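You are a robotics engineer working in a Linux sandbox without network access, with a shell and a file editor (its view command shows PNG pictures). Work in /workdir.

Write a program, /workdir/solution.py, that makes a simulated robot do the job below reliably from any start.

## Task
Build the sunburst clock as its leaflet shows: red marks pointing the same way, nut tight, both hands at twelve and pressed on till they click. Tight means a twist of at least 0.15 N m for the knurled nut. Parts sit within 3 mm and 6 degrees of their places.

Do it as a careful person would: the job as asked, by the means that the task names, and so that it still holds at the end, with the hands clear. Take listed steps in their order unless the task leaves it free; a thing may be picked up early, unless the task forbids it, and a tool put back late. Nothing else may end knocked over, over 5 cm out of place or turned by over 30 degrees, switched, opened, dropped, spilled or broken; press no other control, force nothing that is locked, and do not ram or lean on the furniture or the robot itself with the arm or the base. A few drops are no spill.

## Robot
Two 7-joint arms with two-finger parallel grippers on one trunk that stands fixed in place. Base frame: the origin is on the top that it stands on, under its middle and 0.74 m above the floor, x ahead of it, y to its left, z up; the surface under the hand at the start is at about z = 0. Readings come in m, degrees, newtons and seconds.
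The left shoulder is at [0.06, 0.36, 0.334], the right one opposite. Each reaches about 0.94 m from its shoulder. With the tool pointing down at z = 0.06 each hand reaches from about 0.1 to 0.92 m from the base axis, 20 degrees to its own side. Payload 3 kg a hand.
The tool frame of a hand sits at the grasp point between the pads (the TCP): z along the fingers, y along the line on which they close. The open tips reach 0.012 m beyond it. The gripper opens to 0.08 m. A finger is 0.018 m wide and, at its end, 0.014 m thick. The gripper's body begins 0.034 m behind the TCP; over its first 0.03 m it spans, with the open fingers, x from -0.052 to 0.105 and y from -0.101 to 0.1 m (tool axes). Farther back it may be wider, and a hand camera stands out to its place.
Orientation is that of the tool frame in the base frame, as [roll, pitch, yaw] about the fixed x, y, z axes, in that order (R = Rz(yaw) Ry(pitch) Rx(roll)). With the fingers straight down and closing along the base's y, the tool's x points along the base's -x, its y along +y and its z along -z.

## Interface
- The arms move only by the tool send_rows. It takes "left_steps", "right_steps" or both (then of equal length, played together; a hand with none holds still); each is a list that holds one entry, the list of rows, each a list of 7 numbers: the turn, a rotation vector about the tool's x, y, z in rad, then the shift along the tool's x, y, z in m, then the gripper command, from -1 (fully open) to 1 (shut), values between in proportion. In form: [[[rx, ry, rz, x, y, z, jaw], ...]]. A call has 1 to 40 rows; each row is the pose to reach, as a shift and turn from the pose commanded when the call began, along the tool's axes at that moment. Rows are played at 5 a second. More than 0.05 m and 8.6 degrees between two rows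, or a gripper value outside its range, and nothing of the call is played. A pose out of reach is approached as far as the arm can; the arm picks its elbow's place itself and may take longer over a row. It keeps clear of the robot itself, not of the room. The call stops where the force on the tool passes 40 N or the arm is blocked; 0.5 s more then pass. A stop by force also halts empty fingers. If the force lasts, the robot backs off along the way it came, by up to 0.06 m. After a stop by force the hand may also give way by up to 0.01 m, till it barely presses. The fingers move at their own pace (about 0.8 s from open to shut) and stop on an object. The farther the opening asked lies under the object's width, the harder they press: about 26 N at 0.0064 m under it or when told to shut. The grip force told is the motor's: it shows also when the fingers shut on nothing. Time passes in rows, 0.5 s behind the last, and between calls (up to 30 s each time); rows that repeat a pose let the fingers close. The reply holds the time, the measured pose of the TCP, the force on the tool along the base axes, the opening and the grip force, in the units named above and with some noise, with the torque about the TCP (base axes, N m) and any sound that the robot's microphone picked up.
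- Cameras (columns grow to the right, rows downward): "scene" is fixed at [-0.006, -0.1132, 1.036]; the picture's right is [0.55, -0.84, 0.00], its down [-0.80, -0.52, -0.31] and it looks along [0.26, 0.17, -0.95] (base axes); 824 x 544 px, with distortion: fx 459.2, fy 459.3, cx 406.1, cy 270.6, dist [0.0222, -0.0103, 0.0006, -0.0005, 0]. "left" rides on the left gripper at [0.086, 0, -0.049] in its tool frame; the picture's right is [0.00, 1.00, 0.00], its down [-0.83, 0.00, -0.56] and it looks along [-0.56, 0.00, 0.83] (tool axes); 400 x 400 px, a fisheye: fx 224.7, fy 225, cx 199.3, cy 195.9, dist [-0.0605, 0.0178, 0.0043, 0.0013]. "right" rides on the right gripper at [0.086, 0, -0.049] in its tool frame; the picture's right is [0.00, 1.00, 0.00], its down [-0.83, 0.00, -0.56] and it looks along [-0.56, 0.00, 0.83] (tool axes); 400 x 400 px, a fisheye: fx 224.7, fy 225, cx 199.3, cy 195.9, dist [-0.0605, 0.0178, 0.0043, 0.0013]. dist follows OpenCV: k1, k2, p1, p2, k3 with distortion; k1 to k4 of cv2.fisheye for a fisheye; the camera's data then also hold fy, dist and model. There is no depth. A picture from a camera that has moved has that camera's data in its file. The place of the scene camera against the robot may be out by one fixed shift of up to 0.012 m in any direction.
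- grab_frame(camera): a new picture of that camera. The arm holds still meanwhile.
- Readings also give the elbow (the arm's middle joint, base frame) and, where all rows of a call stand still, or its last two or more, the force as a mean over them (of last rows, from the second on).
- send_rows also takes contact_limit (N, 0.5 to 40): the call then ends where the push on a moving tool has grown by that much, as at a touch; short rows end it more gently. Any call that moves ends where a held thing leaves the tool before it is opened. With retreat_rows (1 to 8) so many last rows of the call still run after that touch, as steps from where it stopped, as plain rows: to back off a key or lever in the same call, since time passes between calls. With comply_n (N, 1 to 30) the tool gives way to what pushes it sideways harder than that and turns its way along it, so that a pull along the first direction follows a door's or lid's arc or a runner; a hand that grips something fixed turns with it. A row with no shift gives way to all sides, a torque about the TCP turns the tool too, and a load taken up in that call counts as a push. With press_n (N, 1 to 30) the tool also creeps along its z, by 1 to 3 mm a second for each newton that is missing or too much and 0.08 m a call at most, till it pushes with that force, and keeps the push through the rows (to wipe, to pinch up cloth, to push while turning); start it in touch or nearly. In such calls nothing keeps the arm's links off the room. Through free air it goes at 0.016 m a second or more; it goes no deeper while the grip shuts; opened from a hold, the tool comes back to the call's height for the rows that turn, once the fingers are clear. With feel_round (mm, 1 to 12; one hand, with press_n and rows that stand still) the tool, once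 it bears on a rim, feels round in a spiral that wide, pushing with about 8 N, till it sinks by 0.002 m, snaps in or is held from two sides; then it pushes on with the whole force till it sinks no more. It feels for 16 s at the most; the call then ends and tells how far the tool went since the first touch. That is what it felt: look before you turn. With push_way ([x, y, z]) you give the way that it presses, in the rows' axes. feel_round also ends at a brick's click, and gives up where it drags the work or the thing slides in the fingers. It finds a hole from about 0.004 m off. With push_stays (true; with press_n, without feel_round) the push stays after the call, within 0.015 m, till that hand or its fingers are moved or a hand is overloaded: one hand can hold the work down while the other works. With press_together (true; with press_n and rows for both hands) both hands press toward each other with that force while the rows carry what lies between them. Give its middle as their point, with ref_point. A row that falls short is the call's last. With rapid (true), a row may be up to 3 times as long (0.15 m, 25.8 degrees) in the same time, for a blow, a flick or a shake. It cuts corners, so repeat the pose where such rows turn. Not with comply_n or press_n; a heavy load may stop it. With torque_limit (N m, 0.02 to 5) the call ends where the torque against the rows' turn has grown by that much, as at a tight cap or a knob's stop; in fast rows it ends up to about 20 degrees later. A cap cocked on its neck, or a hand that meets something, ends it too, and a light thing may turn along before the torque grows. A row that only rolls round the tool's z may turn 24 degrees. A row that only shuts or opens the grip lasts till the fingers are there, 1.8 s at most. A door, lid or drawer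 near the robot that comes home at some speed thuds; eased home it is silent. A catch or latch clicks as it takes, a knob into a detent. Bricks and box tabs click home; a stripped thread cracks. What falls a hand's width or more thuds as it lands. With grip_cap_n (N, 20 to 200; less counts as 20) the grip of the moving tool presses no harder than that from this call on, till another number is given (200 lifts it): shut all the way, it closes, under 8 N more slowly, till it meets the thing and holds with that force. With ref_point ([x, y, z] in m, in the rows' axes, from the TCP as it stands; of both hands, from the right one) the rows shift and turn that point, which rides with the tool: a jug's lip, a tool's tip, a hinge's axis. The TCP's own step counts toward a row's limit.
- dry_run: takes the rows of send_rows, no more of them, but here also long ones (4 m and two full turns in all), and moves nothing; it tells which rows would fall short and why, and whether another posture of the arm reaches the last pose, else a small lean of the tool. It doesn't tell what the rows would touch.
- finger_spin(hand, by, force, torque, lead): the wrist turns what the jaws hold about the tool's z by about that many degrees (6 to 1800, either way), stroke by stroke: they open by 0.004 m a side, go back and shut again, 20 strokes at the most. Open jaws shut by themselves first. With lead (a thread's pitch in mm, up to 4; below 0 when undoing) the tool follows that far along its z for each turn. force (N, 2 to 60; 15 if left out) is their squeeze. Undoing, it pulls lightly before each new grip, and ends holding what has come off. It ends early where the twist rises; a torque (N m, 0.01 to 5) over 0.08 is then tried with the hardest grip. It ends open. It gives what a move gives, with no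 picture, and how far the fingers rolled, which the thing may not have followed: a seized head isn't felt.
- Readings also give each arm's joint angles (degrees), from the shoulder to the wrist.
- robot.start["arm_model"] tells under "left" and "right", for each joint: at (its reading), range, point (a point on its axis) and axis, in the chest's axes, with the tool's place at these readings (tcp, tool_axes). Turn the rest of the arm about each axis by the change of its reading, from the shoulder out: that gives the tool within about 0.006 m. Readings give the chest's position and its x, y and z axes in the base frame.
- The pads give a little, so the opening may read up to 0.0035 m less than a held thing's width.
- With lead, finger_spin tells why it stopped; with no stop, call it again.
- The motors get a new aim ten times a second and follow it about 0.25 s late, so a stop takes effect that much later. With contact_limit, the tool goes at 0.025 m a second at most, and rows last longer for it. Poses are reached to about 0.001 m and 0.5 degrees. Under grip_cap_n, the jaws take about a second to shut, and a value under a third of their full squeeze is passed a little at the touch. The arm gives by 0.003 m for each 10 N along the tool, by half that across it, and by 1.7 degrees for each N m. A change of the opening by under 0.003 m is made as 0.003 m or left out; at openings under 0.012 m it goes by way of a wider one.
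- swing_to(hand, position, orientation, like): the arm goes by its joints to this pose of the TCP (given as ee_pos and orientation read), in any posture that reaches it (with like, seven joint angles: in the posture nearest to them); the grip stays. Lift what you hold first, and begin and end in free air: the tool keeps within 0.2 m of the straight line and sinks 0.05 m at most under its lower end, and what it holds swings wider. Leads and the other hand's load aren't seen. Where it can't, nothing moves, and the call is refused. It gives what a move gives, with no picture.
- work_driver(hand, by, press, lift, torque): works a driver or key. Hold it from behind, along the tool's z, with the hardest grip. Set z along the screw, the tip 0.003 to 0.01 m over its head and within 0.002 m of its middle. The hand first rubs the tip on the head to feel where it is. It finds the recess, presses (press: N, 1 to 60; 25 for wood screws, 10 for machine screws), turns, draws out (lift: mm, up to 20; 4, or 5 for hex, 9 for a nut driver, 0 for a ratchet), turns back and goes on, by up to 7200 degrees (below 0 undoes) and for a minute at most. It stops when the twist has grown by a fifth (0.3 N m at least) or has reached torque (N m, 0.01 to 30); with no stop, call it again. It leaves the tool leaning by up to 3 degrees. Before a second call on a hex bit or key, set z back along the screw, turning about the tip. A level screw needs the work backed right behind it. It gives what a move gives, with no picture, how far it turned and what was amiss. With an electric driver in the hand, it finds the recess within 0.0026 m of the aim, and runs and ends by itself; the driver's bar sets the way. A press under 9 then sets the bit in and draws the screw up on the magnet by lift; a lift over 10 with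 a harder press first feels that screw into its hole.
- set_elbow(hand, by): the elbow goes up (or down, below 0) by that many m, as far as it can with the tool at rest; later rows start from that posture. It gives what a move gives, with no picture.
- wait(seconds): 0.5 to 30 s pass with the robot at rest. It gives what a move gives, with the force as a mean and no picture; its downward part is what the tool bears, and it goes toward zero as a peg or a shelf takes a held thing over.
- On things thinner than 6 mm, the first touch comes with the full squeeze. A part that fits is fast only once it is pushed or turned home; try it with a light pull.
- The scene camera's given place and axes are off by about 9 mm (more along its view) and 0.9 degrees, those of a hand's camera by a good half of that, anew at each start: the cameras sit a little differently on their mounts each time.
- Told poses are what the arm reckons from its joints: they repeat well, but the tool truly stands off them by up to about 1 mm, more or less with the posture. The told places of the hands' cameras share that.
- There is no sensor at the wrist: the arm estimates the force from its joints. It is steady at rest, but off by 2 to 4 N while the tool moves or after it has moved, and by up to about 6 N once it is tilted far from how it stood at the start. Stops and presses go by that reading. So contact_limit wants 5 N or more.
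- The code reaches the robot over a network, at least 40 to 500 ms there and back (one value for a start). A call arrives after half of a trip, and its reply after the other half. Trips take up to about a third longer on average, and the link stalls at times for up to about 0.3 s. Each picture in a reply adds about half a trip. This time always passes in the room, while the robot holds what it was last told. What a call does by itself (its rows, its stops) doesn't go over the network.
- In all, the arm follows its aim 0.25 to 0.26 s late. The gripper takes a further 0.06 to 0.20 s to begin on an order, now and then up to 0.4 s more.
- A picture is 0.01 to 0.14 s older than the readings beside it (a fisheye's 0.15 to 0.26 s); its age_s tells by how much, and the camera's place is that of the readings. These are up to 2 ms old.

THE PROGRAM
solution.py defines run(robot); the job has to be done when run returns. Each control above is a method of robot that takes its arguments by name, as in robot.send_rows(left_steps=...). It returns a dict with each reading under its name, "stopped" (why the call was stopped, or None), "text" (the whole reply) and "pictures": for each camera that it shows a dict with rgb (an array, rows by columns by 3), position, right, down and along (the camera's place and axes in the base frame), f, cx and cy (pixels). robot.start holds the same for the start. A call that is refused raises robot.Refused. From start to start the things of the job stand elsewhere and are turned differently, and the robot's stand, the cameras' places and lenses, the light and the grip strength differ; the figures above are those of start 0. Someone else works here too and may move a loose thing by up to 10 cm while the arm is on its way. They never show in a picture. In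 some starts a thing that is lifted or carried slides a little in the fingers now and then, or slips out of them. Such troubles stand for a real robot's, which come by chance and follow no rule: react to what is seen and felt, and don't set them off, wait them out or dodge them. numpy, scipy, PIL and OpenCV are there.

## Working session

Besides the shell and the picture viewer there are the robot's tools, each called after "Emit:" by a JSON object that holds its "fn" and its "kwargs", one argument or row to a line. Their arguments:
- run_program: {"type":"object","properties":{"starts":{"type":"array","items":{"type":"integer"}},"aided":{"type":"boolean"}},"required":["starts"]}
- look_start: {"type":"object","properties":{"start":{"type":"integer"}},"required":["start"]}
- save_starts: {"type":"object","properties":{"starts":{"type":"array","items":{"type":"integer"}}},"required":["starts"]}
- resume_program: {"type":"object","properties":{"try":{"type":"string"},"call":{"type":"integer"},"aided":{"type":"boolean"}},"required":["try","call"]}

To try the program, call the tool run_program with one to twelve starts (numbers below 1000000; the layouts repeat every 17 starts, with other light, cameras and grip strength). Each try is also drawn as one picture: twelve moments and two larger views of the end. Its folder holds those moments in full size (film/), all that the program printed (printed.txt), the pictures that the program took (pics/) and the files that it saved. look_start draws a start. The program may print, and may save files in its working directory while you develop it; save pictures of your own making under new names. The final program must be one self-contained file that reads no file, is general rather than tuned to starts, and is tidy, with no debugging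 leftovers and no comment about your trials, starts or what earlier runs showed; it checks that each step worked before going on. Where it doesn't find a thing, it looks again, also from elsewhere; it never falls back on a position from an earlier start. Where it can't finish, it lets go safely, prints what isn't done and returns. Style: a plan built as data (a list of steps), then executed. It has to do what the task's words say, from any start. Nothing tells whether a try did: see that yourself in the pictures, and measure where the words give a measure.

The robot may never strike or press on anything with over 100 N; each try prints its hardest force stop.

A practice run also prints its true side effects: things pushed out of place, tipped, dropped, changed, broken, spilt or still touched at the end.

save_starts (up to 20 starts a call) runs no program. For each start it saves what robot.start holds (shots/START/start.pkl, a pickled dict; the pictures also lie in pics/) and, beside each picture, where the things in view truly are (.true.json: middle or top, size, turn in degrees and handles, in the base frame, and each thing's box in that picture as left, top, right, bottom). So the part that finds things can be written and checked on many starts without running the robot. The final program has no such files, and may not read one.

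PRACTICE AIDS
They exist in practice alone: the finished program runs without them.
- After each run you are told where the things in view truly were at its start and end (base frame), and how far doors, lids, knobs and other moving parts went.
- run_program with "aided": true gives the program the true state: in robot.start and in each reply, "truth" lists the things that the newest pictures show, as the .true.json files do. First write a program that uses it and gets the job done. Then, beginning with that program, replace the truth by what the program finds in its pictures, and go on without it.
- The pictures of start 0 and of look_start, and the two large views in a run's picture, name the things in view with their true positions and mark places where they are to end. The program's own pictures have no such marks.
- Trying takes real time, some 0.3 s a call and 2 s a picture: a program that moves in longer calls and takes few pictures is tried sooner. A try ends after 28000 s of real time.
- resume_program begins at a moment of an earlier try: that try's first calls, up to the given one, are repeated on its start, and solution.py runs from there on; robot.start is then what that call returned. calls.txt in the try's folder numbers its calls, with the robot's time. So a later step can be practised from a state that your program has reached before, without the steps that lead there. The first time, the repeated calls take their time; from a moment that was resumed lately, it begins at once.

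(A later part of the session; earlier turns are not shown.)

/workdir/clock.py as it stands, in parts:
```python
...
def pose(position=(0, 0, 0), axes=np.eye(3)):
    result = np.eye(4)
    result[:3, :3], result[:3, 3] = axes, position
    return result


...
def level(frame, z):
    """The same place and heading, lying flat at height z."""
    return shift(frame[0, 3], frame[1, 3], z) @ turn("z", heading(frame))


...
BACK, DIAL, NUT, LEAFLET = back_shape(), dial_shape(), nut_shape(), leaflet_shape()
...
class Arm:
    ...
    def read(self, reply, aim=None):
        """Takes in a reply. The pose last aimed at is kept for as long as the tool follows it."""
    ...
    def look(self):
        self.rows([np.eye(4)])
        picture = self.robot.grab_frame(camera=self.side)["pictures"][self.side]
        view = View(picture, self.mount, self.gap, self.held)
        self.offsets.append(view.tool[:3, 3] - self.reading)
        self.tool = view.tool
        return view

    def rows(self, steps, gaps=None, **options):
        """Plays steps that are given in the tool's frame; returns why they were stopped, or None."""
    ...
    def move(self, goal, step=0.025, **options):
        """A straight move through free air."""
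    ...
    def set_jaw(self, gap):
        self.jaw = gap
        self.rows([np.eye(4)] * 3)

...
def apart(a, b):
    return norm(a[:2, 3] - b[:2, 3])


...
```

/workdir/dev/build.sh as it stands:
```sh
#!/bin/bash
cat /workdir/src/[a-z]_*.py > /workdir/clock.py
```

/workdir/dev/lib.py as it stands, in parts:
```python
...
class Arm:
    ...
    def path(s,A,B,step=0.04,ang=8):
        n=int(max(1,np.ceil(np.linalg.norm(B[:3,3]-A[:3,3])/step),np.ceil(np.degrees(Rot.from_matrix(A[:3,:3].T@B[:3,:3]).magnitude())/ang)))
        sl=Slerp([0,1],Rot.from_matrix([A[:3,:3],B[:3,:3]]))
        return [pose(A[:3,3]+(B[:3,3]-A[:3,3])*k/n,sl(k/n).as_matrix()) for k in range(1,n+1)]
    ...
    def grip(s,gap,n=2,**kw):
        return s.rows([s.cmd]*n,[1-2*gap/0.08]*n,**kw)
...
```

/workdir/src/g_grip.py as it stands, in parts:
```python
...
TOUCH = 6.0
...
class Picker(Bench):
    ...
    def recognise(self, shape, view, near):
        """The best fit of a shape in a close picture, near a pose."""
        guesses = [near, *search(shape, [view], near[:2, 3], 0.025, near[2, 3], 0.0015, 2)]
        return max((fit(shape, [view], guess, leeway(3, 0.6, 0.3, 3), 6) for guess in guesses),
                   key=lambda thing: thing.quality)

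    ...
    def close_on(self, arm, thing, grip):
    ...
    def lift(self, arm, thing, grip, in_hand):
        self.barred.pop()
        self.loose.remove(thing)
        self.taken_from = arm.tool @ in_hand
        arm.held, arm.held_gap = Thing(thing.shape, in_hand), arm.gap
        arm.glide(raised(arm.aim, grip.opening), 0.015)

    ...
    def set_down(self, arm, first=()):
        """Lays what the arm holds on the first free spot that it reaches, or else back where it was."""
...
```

```bash
cd /workdir && cat src/g_grip.py
```

```text
# ---------------------------------------------------------------- taking hold

TIP_CLEARANCE = 1.6 * MM
TOUCH = 6.0
BASE_RADIUS = 0.088
STRAINED = 9.0
SKEWS = (0, 12, -12, 22, -22, 30, -30, 38, -38)

# The tool's pose in the part's frame before and after the jaws have closed, the part's width there,
# the opening that the jaws need, and how much is against that grip.
Grip = namedtuple("Grip", "tool closed width opening drawback")
Choice = namedtuple("Choice", "cost thing arm grip posture parked")


def grip_at(spot, yaw, tilt, width, play, drawback=0.0, aside=0.0, skew=0.0, short=0.0):
    """A grip with the fingers' lowest corner just above a spot. Set aside or skewed, it pulls the part in."""
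    sine, cosine = np.sin(np.radians(tilt)), np.cos(np.radians(tilt))
    over = shift(*spot) @ shift(z=TIP_CLEARANCE + TIP * cosine + 0.009 * abs(sine)) @ turn("z", yaw)
    fingers = shift(0.002 * sine + short * np.sign(tilt)) @ downward(0, tilt)
    opening = (width + 0.018 * abs(np.sin(np.radians(skew)))) / np.cos(np.radians(skew)) + 2 * abs(aside) + play
    drawback += (1.5 + abs(tilt) / 10 if tilt else 0) + abs(skew) / 3 + (abs(aside) + short) / (6 * MM)
    return Grip(over @ turn("z", skew) @ shift(y=aside) @ fingers, over @ fingers, width, opening, drawback)


def ray_width(shape, x):
    return 2 * np.interp(x - np.clip(x, -0.009, 0.009), *shape.corners[2::-1, :2].T)


def grips(shape, tilts=(0, -10, 15, 30)):
    """The grips with which a part can be set on the back."""
    yaws = range(-180, 180, 15)
    if shape in RAYS:
        return [grip_at((x, 0, 0), yaw, tilt, ray_width(shape, x), 0.0055, yaw / 200 + max(-60 * x, 100 * x))
                for x, yaw, tilt in product((0, -0.025, -0.043, 0.025), (0, 180), tilts)]
    if shape is DIAL:
        return [grip_at((*spun((0.055, 0), angle), 0.003), angle + side, tilt, 0.005, 0.011)
                for angle, side, tilt in product(yaws, (90, -90), tilts)]
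    if shape is NUT:
        return [grip_at((0, 0, 0), yaw, tilt, 0.026, 0.011) for yaw, tilt in product(yaws, tilts)]
    return [grip_at((0, 0, 0), yaw, tilt, 0.012, 0.011, 4 * np.sin(np.radians(yaw)) ** 2 + (180 - abs(yaw)) / 200)
            for yaw, tilt in product(yaws, tilts)]


def fetching_grips(shape):
    """The grips with which a part can at least be taken out of a tight place."""
    tilts = (0, -10, -20, -30, 15, 30, 38, 45, 52)
    if shape in RAYS:
        return [grip_at((x, 0, 0), yaw, tilt, ray_width(shape, x), 0.0055, 60 * abs(x), skew=skew)
                for x, yaw, tilt, skew in product((0, -0.025, -0.04, 0.022, 0.045), (0, 180), tilts[:-1], SKEWS)
                if x < shape.corners[0, 0] - 0.02]
    if shape is DIAL:
        return grips(shape, tilts)
    width = 0.026 if shape is NUT else 0.012
    return [grip_at((0, 0, 0), yaw, tilt, width, 0.006, aside=share * (OPEN - width - 0.006) / 2, short=short)
            for yaw, tilt, share, short in product(range(-180, 180, 10), tilts, (0, 0.5, -0.5, 1, -1), (0, 0.004))
            if abs(tilt) >= 30 or not short]


def lowest_points(gap):
    """Points in the ends of the open fingers and on the lower edges of the gripper, in the tool's frame."""
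    across = np.linspace(gap / 2, gap / 2 + 0.015, 5)
    fingers = product(np.linspace(-0.01, 0.01, 6), np.r_[across, -across], TIP - np.array([0, 0.007, 0.014]))
    edges = [(x, y, z) for x, z in ((-0.053, -0.044), (0.103, -0.055)) for y in np.linspace(-0.03, 0.03, 13)]
    return np.array([*fingers, *edges])


def flat(thing):
    return level(thing.pose, thing.pose[2, 3])


class Picker(Bench):
    """Picks loose parts up and lays them down."""

    def __init__(self, robot):
        super().__init__(robot)
        self.barred = []
        self.taken_from = None

    def has_room(self, thing, grip):
        """Whether the fingers, and the part as they pull it in, stay clear of the other parts."""
        points = carry(grip.tool, lowest_points(grip.opening))
        if not np.allclose(grip.tool, grip.closed):
            points = np.vstack([points, carry(grip.tool @ inv(grip.closed), thing.shape.corners)])
        points = carry(thing.pose, points)
        for other in [*self.loose, Thing(BACK, self.back), *self.clock(self.back)]:
            local = carry(inv(other.pose), points)
            tops = other.shape.top_at(local)
            if other is not thing and ((tops > 0) & (local[:, 2] < tops + 0.5 * MM)).any():
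                return False
        return min(norm(points[:, :2] - root[:2, 3], axis=1).min() for root in ROOT.values()) > BASE_RADIUS

    def posture_over(self, arm, tool, near, gap):
        """Cost and posture above a pose, from which the tool can go straight to it."""
        return self.room.best_posture(arm.side, [tool, raised(tool, gap)], near, gap)

    def misgiving(self, arm, tool):
        """A cost for poses near those at which this step has already failed."""
        return sum(8 * np.exp(-apart(tool, failed) / 0.03 - angle_of(inv(tool) @ failed) / 30)
                   for side, failed in self.barred if side == arm.side)

    def choose(self, things, candidates, place=None):
        """The best part, arm and grip; with a place on the back, one that can also set it there."""
        best = Choice(np.inf, None, None, None, None, None)
        for grip, thing in product(sorted(candidates, key=lambda grip: grip.drawback), things):
            tool = thing.pose @ grip.tool
            if grip.drawback + 1 > best.cost or not hand_fits(tool, grip.opening) or not self.has_room(thing, grip):
                continue
            for parked, arm in product(range(len(PARKED)), self.arms.values()):
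                cost = grip.drawback + 1.5 * bool(parked) + (arm.posture[0] < -35) + self.misgiving(arm, tool)
                if cost + 1 > best.cost:
                    continue
                with self.room.supposing(self.other(arm).side, PARKED[parked]):
                    strain, posture = self.posture_over(arm, tool, arm.posture, grip.opening)
                    cost += strain
                    if cost < best.cost and place is not None:
                        cost += self.posture_over(arm, self.back @ place @ grip.tool, posture, grip.opening)[0]
                if cost < best.cost:
                    best = Choice(cost, thing, arm, grip, posture, PARKED[parked])
        return best if best.thing else None

    def recognise(self, shape, view, near):
        """The best fit of a shape in a close picture, near a pose."""
        guesses = [near, *search(shape, [view], near[:2, 3], 0.025, near[2, 3], 0.0015, 2)]
        return max((fit(shape, [view], guess, leeway(3, 0.6, 0.3, 3), 6) for guess in guesses),
                   key=lambda thing: thing.quality)

    def confirm(self, thing, view):
        """Brings a loose part and its neighbours up to date; False if it is not where it was taken to be."""
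        before, seen = thing.pose, self.recognise(thing.shape, view, thing.pose)
        if thing.shape in HANDS:
            rival = self.recognise(HANDS[1 - HANDS.index(thing.shape)], view, before)
            if rival.quality > max(seen.quality + 0.03, 0.6):
                self.loose = [other for other in self.loose if other.shape is not rival.shape]
                self.loose.append(Thing(rival.shape, flat(rival)))
                seen.quality = 0.0
        if seen.quality < 0.5:
            self.loose.remove(thing)
            self.lose(thing.shape, before)
            return False
        for other in self.loose:
            if other is not thing and apart(other.pose, before) < 0.08:
                neighbour = fit(other.shape, [view], other.pose, leeway(2, 0.5, 0.3, 2), 4)
                other.pose = flat(neighbour) if neighbour.quality > 0.7 else other.pose
        thing.pose = flat(seen)
        if thing.shape is NUT:
            thing.pose[:3, :3] = before[:3, :3]
        return apart(thing.pose, before) < 0.012 and angle_of(inv(before) @ thing.pose) < 8

    def approach(self, choice):
        """Brings the hand close above a loose part; returns two pictures of it, or None if it is elsewhere."""
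        _, thing, arm, grip, posture, parked = choice
        self.barred.append((arm.side, thing.pose @ grip.tool))
        self.other(arm).park(parked)
        arm.set_jaw(grip.opening)
        arm.swing(posture)
        high = arm.look()
        if self.confirm(thing, high) and self.has_room(thing, grip):
            arm.move(raised(thing.pose @ grip.tool, grip.opening, 0.016), 0.005, contact_limit=TOUCH + 2)
            low = arm.look()
            seen = fit(thing.shape, [low], thing.pose, leeway(1, 0.5, 0.3, 1), 4)
            if seen.quality > 0.5:
                thing.pose = flat(seen)
                return [high, low]
            arm.withdraw()
        self.barred.pop()
        return None

    def feel_height(self, arm, thing, grip):
        """The height of what a small part lies on, by a light touch of the fingertips beside it."""
        arm.move(lifted(thing.pose @ grip.tool, 2 * MM), 0.003, contact_limit=TOUCH + 1)
        arm.glide(lifted(thing.pose @ grip.tool, -4 * MM), 0.7 * MM, contact_limit=TOUCH)
        arm.press(4)
        height = arm.tool[2, 3] - grip.tool[2, 3] + TIP_CLEARANCE
        arm.ease()
        if abs(height - thing.pose[2, 3]) > 2.5 * MM:
            raise Setback(f"the fingers met something beside the {thing.shape.name}")
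        return height

    def close_on(self, arm, thing, grip):
        arm.move(thing.pose @ grip.tool, 0.002, contact_limit=TOUCH + 1)
        if not np.allclose(grip.tool, grip.closed):
            gaps = list(np.arange(grip.opening, grip.width, -0.0035))
            arm.rows([np.eye(4)] * len(gaps), gaps)
        arm.set_jaw(0.0)
        if not -0.004 < arm.gap - grip.width < 0.003:
            raise Setback(f"the fingers did not close well on the {thing.shape.name}")

    def lift(self, arm, thing, grip, in_hand):
        self.barred.pop()
        self.loose.remove(thing)
        self.taken_from = arm.tool @ in_hand
        arm.held, arm.held_gap = Thing(thing.shape, in_hand), arm.gap
        arm.glide(raised(arm.aim, grip.opening), 0.015)

    def take(self, choice, views):
        """Grips a part, lifts it, and learns exactly how it sits in the fingers."""
        _, thing, arm, grip, _, _ = choice
        small = thing.shape in SMALL
        if small:
            where, spread = level(thing.pose, self.feel_height(arm, thing, grip)), leeway(1, 0.02, 0.1, 2)
        else:
            where, spread = thing.pose, leeway(1, 0.7, 0.3, 1)
        thing.pose = flat(fit(thing.shape, views, where, spread, 3))
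        self.close_on(arm, thing, grip)
        view = arm.look()
        seen = fit(thing.shape, [view], thing.pose, leeway(1, 0.02 if small else 0.1, 0.3, 2), 4)
        if seen.quality < 0.4:
            raise Setback(f"the {thing.shape.name} moved as the fingers closed")
        self.lift(arm, thing, grip, inv(view.tool) @ seen.pose)

    def fetch(self, choice):
        """Moves a part from a tight place to one where the hand has more room."""
        _, thing, arm, grip, _, _ = choice
        self.close_on(arm, thing, grip)
        self.lift(arm, thing, grip, inv(grip.closed))
        self.set_down(arm)

    def pick(self, shape, place):
        """Picks up a loose part for a place on the back and returns the arm that holds it."""
        fetched = False
        for _ in range(6):
            things = [thing for thing in self.loose if thing.shape is shape] or self.look_for(shape)
            choice = direct = self.choose(things, grips(shape), place)
            if direct is None or (direct.cost > STRAINED and not fetched):
                detour = self.choose(things, fetching_grips(shape))
                if detour and (direct is None or detour.cost + 4 < direct.cost):
                    choice = detour
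            if choice is None:
                self.loose = [thing for thing in self.loose if thing.shape is not shape]
                self.lose(shape, things[0].pose)
                raise Setback(f"the {shape.name} is out of reach")
            views = self.approach(choice)
            if views and choice is direct:
                self.take(choice, views)
                return choice.arm
            if views:
                self.fetch(choice)
                fetched = True
        raise Setback(f"the {shape.name} is not where it was seen")

    def check_hold(self, arm):
        """Raises a setback, and notes where to look, if the part has left the fingers."""
        if arm.held is not None and arm.gap < arm.held_gap - 0.003:
            shape, arm.held = arm.held.shape, None
            self.lose(shape, arm.tool)
            raise Setback(f"the {shape.name} slipped out of the fingers")

    def let_go(self, arm):
        arm.set_jaw(arm.gap + 0.01)
        arm.held = None
        arm.withdraw()

    def free_spots(self, shape):
        """Poses with room for a part, away from the arms' bases: on the rays' rest, or near where the others lay."""
        spots, outline, headings = self.ray_places, shape.corners, [0]
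        if shape not in RAYS:
            corners = [*self.kit_places, self.back[:2, 3]]
            spots = [shift(*np.mean(four, 0)) for four in combinations_with_replacement(corners, 4)]
            outline, headings = np.vstack([outline, np.c_[circle(0.025)[::30], np.zeros(7)]]), range(0, 360, 45)

        def crampedness(spot):
            return sum(np.exp(-apart(spot, post) / 0.05) for post in (*ROOT.values(), shift(-0.02), self.back))

        return (spot @ turn("z", angle) for spot, angle in product(sorted(spots, key=crampedness), headings)
                if self.vacant(carry(spot @ turn("z", angle), outline)[:, :2], 0.11 if shape in RAYS else 0.165).all())

    def set_down(self, arm, first=()):
        """Lays what the arm holds on the first free spot that it reaches, or else back where it was."""
        for spot in chain(first, self.free_spots(arm.held.shape), [self.taken_from]):
            goal = spot @ inv(arm.held.pose)
            posture = self.posture_over(arm, goal, arm.posture, arm.gap + 0.01)[1]
            if posture is not None and arm.route(posture):
                arm.swing(posture)
                self.check_hold(arm)
                arm.glide(lifted(goal, 3 * MM), 0.005, contact_limit=TOUCH + 2)
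                arm.glide(lifted(goal, -2 * MM), MM, contact_limit=TOUCH)
                self.loose.append(Thing(arm.held.shape, spot))
                return self.let_go(arm)
        raise Setback(f"there is no free spot for the {arm.held.shape.name}")
```

```bash
cd /workdir && cat src/h_job.py src/i_plan.py
```

```text
# ---------------------------------------------------------------- building the clock

PIN_TOP, SHAFT_TOP, DIAL_FACE, HUB_HEIGHT = 0.025, 0.056, 0.029, 0.009
NUT_OPENING, BESIDE_SHAFT = 0.036, 0.0055
NUT_GRIP_HEIGHT = DIAL_FACE + 0.003 + TIP
STROKE, THREAD_PITCH = 60.0, 1.2 * MM
# Twists in N m: enough if the fingers slip at it, and where the turning ends if they do not.
TIGHT, FIRM = 0.16, 0.26
NEARLY_SEATED = 1.5 * MM
BALL_REACH = 0.1328
BALL_GRIPS = [grip_at((*spun((BALL_REACH, 0), angle), 0.001), angle + yaw, tilt, 0.0136, 0.011)
              for angle, (yaw, tilt) in product(range(30, 360, 60), ((180, -8), (180, -15), (0, 35), (0, 45)))]
GRIP_PRESS, TIP_PRESSES = 19, (22, 26, 30, 34)
# The ways in which a part may have slid in the fingers, in the tool's frame.
SLIDES = [np.eye(4), *(shift(x, 0, z) for x, z in product((-0.005, 0, 0.005), (-0.004, 0.004))),
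          *(shift(z=0.008) @ turn(axis, angle) @ shift(z=-0.008)
            for axis, angle in product("yz", (-32, -24, -16, -8, 8, 16, 24, 32)))]


def along_thread(tool, angle):
    return tool @ turn("z", angle) @ shift(z=THREAD_PITCH * angle / 360)


class Job(Picker):
    """The steps of the plan."""

    def see_held(self, arm, view):
        """Brings the pose of the part in the fingers up to date."""
        def fit_held(guess, spread, reach):
            return fit(shape, [view], guess, spread, reach, carrier=lambda view: view.tool)

        self.check_hold(arm)
        shape, before = arm.held.shape, arm.held.pose
        held = fit_held(before, leeway(1, 0.05, 0.5, 2) if shape in SMALL else leeway(1, 0.3, 1, 2), 4)
        if held.quality < 0.6 or apart(held.pose, before) > 1.2 * MM:
            slid = max((fit_held(slide @ before, leeway(2, 2, 3, 4), 8) for slide in SLIDES),
                       key=lambda thing: thing.quality)
            held = slid if slid.quality > held.quality + 0.08 else held
        if held.quality < 0.45:
            raise Setback(f"the {shape.name} has shifted in the fingers")
        if shape is NUT:
            held.pose = held.pose @ turn("z", -heading(inv(before) @ held.pose))
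        arm.held = view.held = held

    def see_both(self, arm):
        """Looks at the held part and at the back; False if the back has moved too far to go straight on."""
        view, before = arm.look(), self.back
        self.see_held(arm, view)
        return self.see_back(arm, view) and apart(before, self.back) < 0.012

    def goal(self, arm, place, above=0.0):
        """The tool pose that has the held part so far above its place."""
        return self.back @ lifted(place, above) @ inv(arm.held.pose)

    def offset(self, arm, place):
        """The held part's pose in the frame of its place."""
        return inv(self.back @ place) @ arm.tool @ arm.held.pose

    def carry_over(self, arm, place):
        """Brings the held part above its place, wherever the back now lies."""
        for _ in range(4):
            posture = self.posture_over(arm, self.goal(arm, place), arm.posture, arm.gap)[1]
            if posture is None:
                self.set_down(arm)
                raise Setback("the part has to be taken another way round")
            arm.swing(posture)
            if self.see_both(arm) and arm.at(raised(self.goal(arm, place), arm.gap), 0.012):
                return
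        raise Setback("the clock back does not stay in place")

    def lower(self, arm, place, play):
        """Lowers the held part over its pins or shaft till it is within play of its place."""
        entry = (PIN_TOP if arm.held.shape in RAYS else SHAFT_TOP) - place[2, 3]

        def stuck():
            self.check_hold(arm)
            return self.offset(arm, place)[2, 3] > play

        for spiral in (2.0, 3.0, 4.0):
            arm.move(self.goal(arm, place, entry + 0.004), 0.005, contact_limit=TOUCH + 2)
            if not self.see_both(arm):
                raise Setback("the clock back moved as the part came")
            arm.move(self.goal(arm, place, entry + 0.002))
            arm.glide(self.goal(arm, place, -MM), MM, contact_limit=TOUCH)
            for options in ({}, {"feel_round": spiral}):
                if stuck():
                    arm.press(8, [np.eye(4)] * 12, **options)
                    arm.ease()
            if not stuck():
                return
            arm.rise(entry + 0.004 - self.offset(arm, place)[2, 3], 0.003)
        raise Setback(f"the {arm.held.shape.name} does not go down to its place")

    def in_place(self, part, view):
        seen = fit(part.shape, [view], self.back @ part.pose, leeway(2, 1.5, 1.5, 2), 4)
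        off = inv(self.back @ part.pose) @ seen.pose
        return (seen.quality > 0.5 and norm(off[:2, 3]) < 0.0025 and off[2, 3] < 0.003 and lean(off) < 3.5
                and (part.shape is NUT or abs(heading(off)) < 5))

    def check_placed(self, arm):
        """Looks, from up to three sides, whether the part that was let go last is at its place."""
        part = self.mounted[-1]
        for view in chain([arm.look()], islice(self.views_of(arm, carry(self.back, part.pose[:3, 3]), 0.17), 2)):
            if self.see_back(arm, view) and self.in_place(part, view):
                return
        self.mounted.pop()
        self.lose(part.shape, self.back @ part.pose)
        raise Setback(f"the {part.shape.name} is not at its place")

    def lay(self, step):
        """Lays a ray, the dial or the nut on the back."""
        arm = self.pick(step.shape, step.place)
        self.carry_over(arm, step.place)
        self.lower(arm, step.place, 1.2 * MM if step.shape is NUT else 1.8 * MM)
        self.let_go(arm)
        self.mounted.append(Thing(step.shape, step.place))
        self.check_placed(arm)

    def on_axis(self, height, yaw):
        return shift(*carry(self.back, (0, 0, height))) @ downward(yaw)

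    def stand_for(self, arm, height, stroke):
        """Cost, yaw and posture over the clock's axis, with room to go down to a height and roll by a stroke."""
        options = []
        for yaw in range(-180, 180, 15):
            start = self.on_axis(height, yaw)
            tools = [start @ turn("z", stroke), start, lifted(start)]
            cost, posture = self.room.best_posture(arm.side, tools, arm.posture, NUT_OPENING)
            options.append((cost + self.misgiving(arm, start), yaw, posture))
        return min(options, key=lambda option: option[:2])

    def check_back(self, arm):
        before = self.back
        if not self.see_back(arm, arm.look()) or apart(before, self.back) > 0.012:
            raise Setback("the clock back moved as the hand came")

    def stand_on_axis(self, arm, height, gap, stroke):
        """Brings a hand over the clock's axis, a little above a height; returns its yaw."""
        _, yaw, posture = self.stand_for(arm, height, stroke)
        if posture is None:
            raise Setback("the clock is out of reach")
        self.barred.append((arm.side, self.on_axis(height, yaw)))
        arm.set_jaw(gap)
        arm.swing(posture)
        self.check_back(arm)
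        arm.move(self.on_axis(height + 0.016, yaw), 0.005, contact_limit=TOUCH + 2)
        return yaw

    def choose_ball(self):
        """The arm, grip and posture for holding the clock that leave the other arm most room at the nut."""
        best = Choice(np.inf, Thing(BACK, self.back), None, None, None, PARKED[0])
        for arm, grip in product(self.arms.values(), BALL_GRIPS):
            tool = self.back @ grip.tool
            with self.room.supposing(self.other(arm).side, PARKED[0]):
                cost, posture = self.posture_over(arm, tool, arm.posture, grip.opening)
            cost += self.misgiving(arm, tool)
            if cost + 1 < best.cost and self.has_room(best.thing, grip):
                with self.room.supposing(arm.side, followed(arm.side, posture, tool)):
                    cost += self.stand_for(self.other(arm), NUT_GRIP_HEIGHT, STROKE)[0]
                if cost < best.cost:
                    best = best._replace(cost=cost, arm=arm, grip=grip, posture=posture)
        if best.arm is None:
            raise Setback("the clock is out of reach")
        return best

    def steady_clock(self):
        """Takes hold of one of the clock's balls, so that it cannot turn with the nut; returns that arm."""
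        _, _, arm, grip, posture, parked = self.choose_ball()
        self.barred.append((arm.side, self.back @ grip.tool))
        self.other(arm).park(parked)
        arm.set_jaw(grip.opening)
        arm.swing(posture)
        self.check_back(arm)
        arm.move(raised(self.back @ grip.tool, grip.opening, 0.026), 0.005, contact_limit=TOUCH + 2)
        self.close_on(arm, Thing(BACK, self.back), grip)
        return arm

    def nut_height(self, arm):
        """How high the nut's underside is over the dial's face."""
        view = arm.look()
        back = self.fit_back([view], self.back, leeway(2, 1, 0.3, 1), 6)
        if not is_back(back, True) or apart(back.pose, self.back) > 0.004:
            raise Setback("the clock back moved under the hand")
        seen = max((fit(NUT, [view], back.pose @ shift(z=DIAL_FACE + z * MM), leeway(0.2, 1.5, 0.1, 1), 3)
                    for z in (1, 4, 7)), key=lambda thing: thing.quality)
        if seen.quality < 0.45:
            raise Setback("the nut is not seen on its thread")
        height = (inv(back.pose) @ seen.pose)[2, 3]
        self.mounted[-1].pose = shift(z=height)
        return height - DIAL_FACE

    def screw(self, arm, start, angle):
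        """Rolls the hand to an angle of the stroke, and holds it there for the force to be read."""
        goal = along_thread(start, angle)
        stopped = arm.rows([inv(arm.aim) @ stop for stop in between(arm.aim, goal, 0.01, 22.0) + [goal] * 3])
        if stopped:
            raise Setback(f"the hand was stopped at the nut ({stopped})")

    def run_down(self, arm, start, strokes):
        """Turns the loose nut by up to four strokes."""
        stroke = [inv(arm.aim) @ along_thread(start, STROKE * third / 3) for third in (0, 1, 2, 3, 3, 3, 2, 1, 0, 0)]
        if arm.rows(stroke * strokes, ([0.0] * 5 + [NUT_OPENING] * 5) * strokes, torque_limit=0.45):
            arm.set_jaw(NUT_OPENING)
            self.screw(arm, start, 0)

    def wring(self, arm, start):
        """One stroke in small steps, till the twist is firm; returns the greatest twist."""
        holder = self.other(arm)

        def twist_at(angle):
            self.screw(arm, start, angle)
            return np.cross(arm.reply[holder.side + "_mean force"], holder.tool[:3, 3] - self.back[:3, 3])[2]

        idle, angle, greatest = twist_at(0), 0, 0.0
        arm.set_jaw(0.0)
        if abs(arm.gap - 0.025) > 0.003 or arm.reply[holder.side + "_finger_gap"] < 0.009:
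            raise Setback("the fingers did not close well on the nut and the clock")
        while angle < STROKE and greatest < FIRM:
            angle = min(angle + (15 if greatest < 0.06 else 5), STROKE)
            greatest = max(greatest, twist_at(angle) - idle)
        arm.set_jaw(NUT_OPENING)
        self.screw(arm, start, 0)
        return greatest

    def tighten(self, step):
        """One hand holds the clock; the other runs the nut down its thread and turns it tight."""
        holder = self.steady_clock()
        arm = self.other(holder)
        start = self.on_axis(NUT_GRIP_HEIGHT, self.stand_on_axis(arm, NUT_GRIP_HEIGHT, NUT_OPENING, STROKE))
        arm.move(start, 0.002, contact_limit=TOUCH + 1)
        twists = [0.0, 0.0]
        for _ in range(30):
            height = self.nut_height(arm)
            if height > NEARLY_SEATED:
                self.run_down(arm, start, min(1 + int((height - NEARLY_SEATED) / THREAD_PITCH * 360 / STROKE), 4))
            elif twists[-1] >= FIRM or sorted(twists)[-2] >= TIGHT:
                arm.withdraw()
                return self.let_go(holder)
            else:
                twists.append(self.wring(arm, start))
        raise Setback("the nut does not get tight")

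    def press_home(self, arm, forces, clicks):
        """Presses harder and harder till a further click is heard."""
        for force in forces:
            if arm.clicks == clicks:
                arm.press(force, [np.eye(4)] * 6)
        height = (inv(self.back) @ arm.tool)[2, 3]
        arm.ease()
        return height

    def push_with_tips(self, place):
        """Pushes a hub home with the fingertips, close beside the shaft, and returns the arm."""
        home = place[2, 3] + HUB_HEIGHT + TIP

        def cost(arm):
            with self.room.supposing(self.other(arm).side, PARKED[0]):
                return self.stand_for(arm, home, 0.0)[0] + (arm.posture[0] < -35)

        arm = min(self.arms.values(), key=cost)
        self.other(arm).park()
        yaw = self.stand_on_axis(arm, home, BESIDE_SHAFT, 0.0)
        clicks = arm.clicks
        arm.glide(self.on_axis(home - MM, yaw), MM, contact_limit=TOUCH)
        height = self.press_home(arm, TIP_PRESSES, clicks)
        if arm.clicks == clicks and abs(height - home) > 0.7 * MM:
            raise Setback("it did not click")
        arm.withdraw()
        return arm

    def press_on(self, step):
        """Sets a hand on its shaft, pointing at twelve, and presses it till it clicks."""
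        clicked = False
        if self.mounted[-1].shape is not step.shape:
            arm = self.pick(step.shape, step.place)
            self.carry_over(arm, step.place)
            clicks = arm.clicks
            self.lower(arm, step.place, 2.5 * MM)
            if arm.clicks == clicks and self.see_both(arm):
                hub = arm.aim @ arm.held.pose
                arm.glide(hub @ turn("z", -heading(self.offset(arm, step.place))) @ inv(arm.held.pose))
            self.press_home(arm, [GRIP_PRESS], clicks)
            clicked = arm.clicks > clicks
            self.let_go(arm)
            self.mounted.append(Thing(step.shape, step.place))
        self.check_placed(arm if clicked else self.push_with_tips(step.place))

    def stand_clear(self, step):
        for arm in self.arms.values():
            arm.withdraw()
            arm.park()

    def recover(self):
        """After a setback: puts down what is held and brings the hands up, empty."""
        for arm in self.arms.values():
            try:
                self.check_hold(arm)
                if arm.held is None and arm.jaw == 0:
                    arm.ease()
                    arm.set_jaw(arm.gap + 0.006)
                arm.withdraw()
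                if arm.held is not None:
                    in_the_way = arm.held.shape in RAYS or apart(self.taken_from, self.back) < 0.17
                    self.set_down(arm, [] if in_the_way else [self.taken_from])
            except Setback as setback:
                print(f"While recovering: {setback}")

    def carry_out(self, step):
        """Tries a step till it has worked; False if it does not."""
        self.barred = []
        for _ in range(ATTEMPTS):
            try:
                step.action(self, step)
                return True
            except Setback as setback:
                print(f"{step.name}: {setback}")
                self.recover()
        return False


# ---------------------------------------------------------------- the plan

Step = namedtuple("Step", "name action shape place", defaults=(None, None))
ATTEMPTS = 8


def ray_step(shape, hour):
    return Step(f"{shape.name} at {hour}", Job.lay, shape, turn("z", -30 * hour) @ shift(0.088, 0, 0.018))


STAND_CLEAR = Step("hands clear", Job.stand_clear)
PLAN = [
    Step("parts found", Job.survey),
    *(ray_step(BROWN_RAY, hour) for hour in (12, 4, 8)),
    *(ray_step(TEAL_RAY, hour) for hour in (2, 6, 10)),
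    Step("dial on, red marks the same way", Job.lay, DIAL, shift(z=0.026)),
    Step("nut on its thread", Job.lay, NUT, shift(z=0.0363)),
    Step("nut tight", Job.tighten),
    Step("hour hand at twelve", Job.press_on, HOUR_HAND, shift(z=0.039)),
    Step("minute hand at twelve", Job.press_on, MINUTE_HAND, shift(z=0.048)),
    STAND_CLEAR,
]


def run(robot):
    job = Job(robot)
    for number, step in enumerate(PLAN):
        if not job.carry_out(step):
            job.carry_out(STAND_CLEAR)
            print("Not done:", "; ".join(left.name for left in PLAN[number:]))
            return
    print("The clock is built.")
```

```bash
cd /workdir && python - <<'EOF'
import re
p='src/g_grip.py'; s=open(p).read()
s=s.replace('''        arm.move(thing.pose @ grip.tool, 0.002, contact_limit=TOUCH + 1)
        if not np.allclose(grip.tool, grip.closed):
            gaps = list(np.arange(grip.opening, grip.width, -0.0035))
            arm.rows([np.eye(4)] * len(gaps), gaps)
        arm.set_jaw(0.0)
        if not -0.004 < arm.gap - grip.width < 0.003:
''','''        arm.move(thing.pose @ grip.tool, 0.002, contact_limit=TOUCH + 1)
        narrowest = grip.width - 0.004
        if not np.allclose(grip.tool, grip.closed):
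            gaps = list(np.arange(grip.opening, grip.width, -0.0035))
            arm.rows([np.eye(4)] * len(gaps), gaps)
            narrowest = min(narrowest, 0.65 * grip.width)
        arm.set_jaw(0.0)
        if not narrowest < arm.gap < grip.width + 0.003:
''')
s=s.replace('''        self.close_on(arm, thing, grip)
        self.lift(arm, thing, grip, inv(grip.closed))
        self.set_down(arm)
''','''        self.close_on(arm, thing, grip)
        view = arm.look()
        where = level(view.tool @ inv(grip.closed), thing.pose[2, 3])
        seen = self.recognise(thing.shape, view, where)
        if thing.shape is not NUT and seen.quality > 0.5 and apart(seen.pose, where) < 0.015:
            where = level(seen.pose, where[2, 3])
        self.lift(arm, thing, grip, inv(view.tool) @ where)
        self.set_down(arm)
''')
open(p,'w').write(s)
EOF
bash dev/build.sh
cat > solution.py <<'EOF'
import sys; sys.path[:0]=['/workdir','/workdir/dev']
import spy
def run(robot): spy.run(robot,'/workdir/runs/023_start5/state2.pkl',3,6)
EOF
python -c "import clock"
```

```text
(no output)
```

Emit:
{"fn": "resume_program", "kwargs": {
  "try": "023_start5",
  "call": 109,
  "aided": true
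}}

```text
start 5: the program ran to its end; ended at 408 s after 173 calls; force stops 0; side effects: none; picture: runs/034_start5/film.png
truly, at the start (base frame, m): clock back middle [0.304, 0.062, 0.028], turned -107.0 degrees; long brown ray middle [0.205, 0.352, 0.014], turned 80.0 degrees; long brown ray middle [0.298, 0.339, 0.014], turned 82.0 degrees; long brown ray middle [0.39, 0.326, 0.014], turned 84.0 degrees; short teal ray middle [0.249, 0.332, 0.014], turned 80.0 degrees; short teal ray middle [0.342, 0.319, 0.014], turned 82.0 degrees; short teal ray middle [0.435, 0.306, 0.014], turned 84.0 degrees; clock dial middle [0.444, -0.258, 0.007], turned -133.0 degrees; knurled nut middle [0.312, -0.175, 0.005], turned -1.0 degrees; short hour hand middle [0.307, -0.236, 0.005], turned 68.0 degrees; long minute hand middle [0.235, -0.258, 0.005], turned -110.0 degrees; clock leaflet middle [0.66, 0.082, 0.133], turned -91.0 degrees; medium tree tier middle [0.445, 0.635, 0.031], turned -108.0 degrees; ray rest middle [0.317, 0.328, 0.005], turned -98.0 degrees; star middle [0.29, 0.5, 0.035], turned -90.0 degrees; yellow peg light middle [0.309, 0.547, 0.025], turned -150.0 degrees
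truly, at the end (base frame, m): clock back middle [0.303, 0.062, 0.028], turned -108.0 degrees; long brown ray middle [0.274, 0.157, 0.022], turned 102.0 degrees; long brown ray middle [0.224, 0.002, 0.022], turned -138.0 degrees; long brown ray middle [0.383, 0.037, 0.022], turned -18.0 degrees; short teal ray middle [0.353, 0.118, 0.022], turned 42.0 degrees; short teal ray middle [0.218, 0.089, 0.022], turned 162.0 degrees; short teal ray middle [0.31, -0.013, 0.022], turned -78.0 degrees; clock dial middle [0.444, -0.258, 0.007], turned -133.0 degrees; knurled nut middle [0.312, -0.175, 0.005], turned -1.0 degrees; short hour hand middle [0.307, -0.236, 0.005], turned 68.0 degrees; long minute hand middle [0.235, -0.258, 0.005], turned -110.0 degrees; ray rest middle [0.317, 0.328, 0.005], turned -98.0 degrees; clock leaflet middle [0.66, 0.082, 0.133], turned -91.0 degrees; star middle [0.29, 0.5, 0.035], turned -90.0 degrees; yellow peg light middle [0.309, 0.547, 0.025], turned -150.0 degrees; red peg light middle [0.271, 0.547, 0.025], turned -150.0 degrees
short teal ray at 10: the right arm found no free way
done 228 s
```

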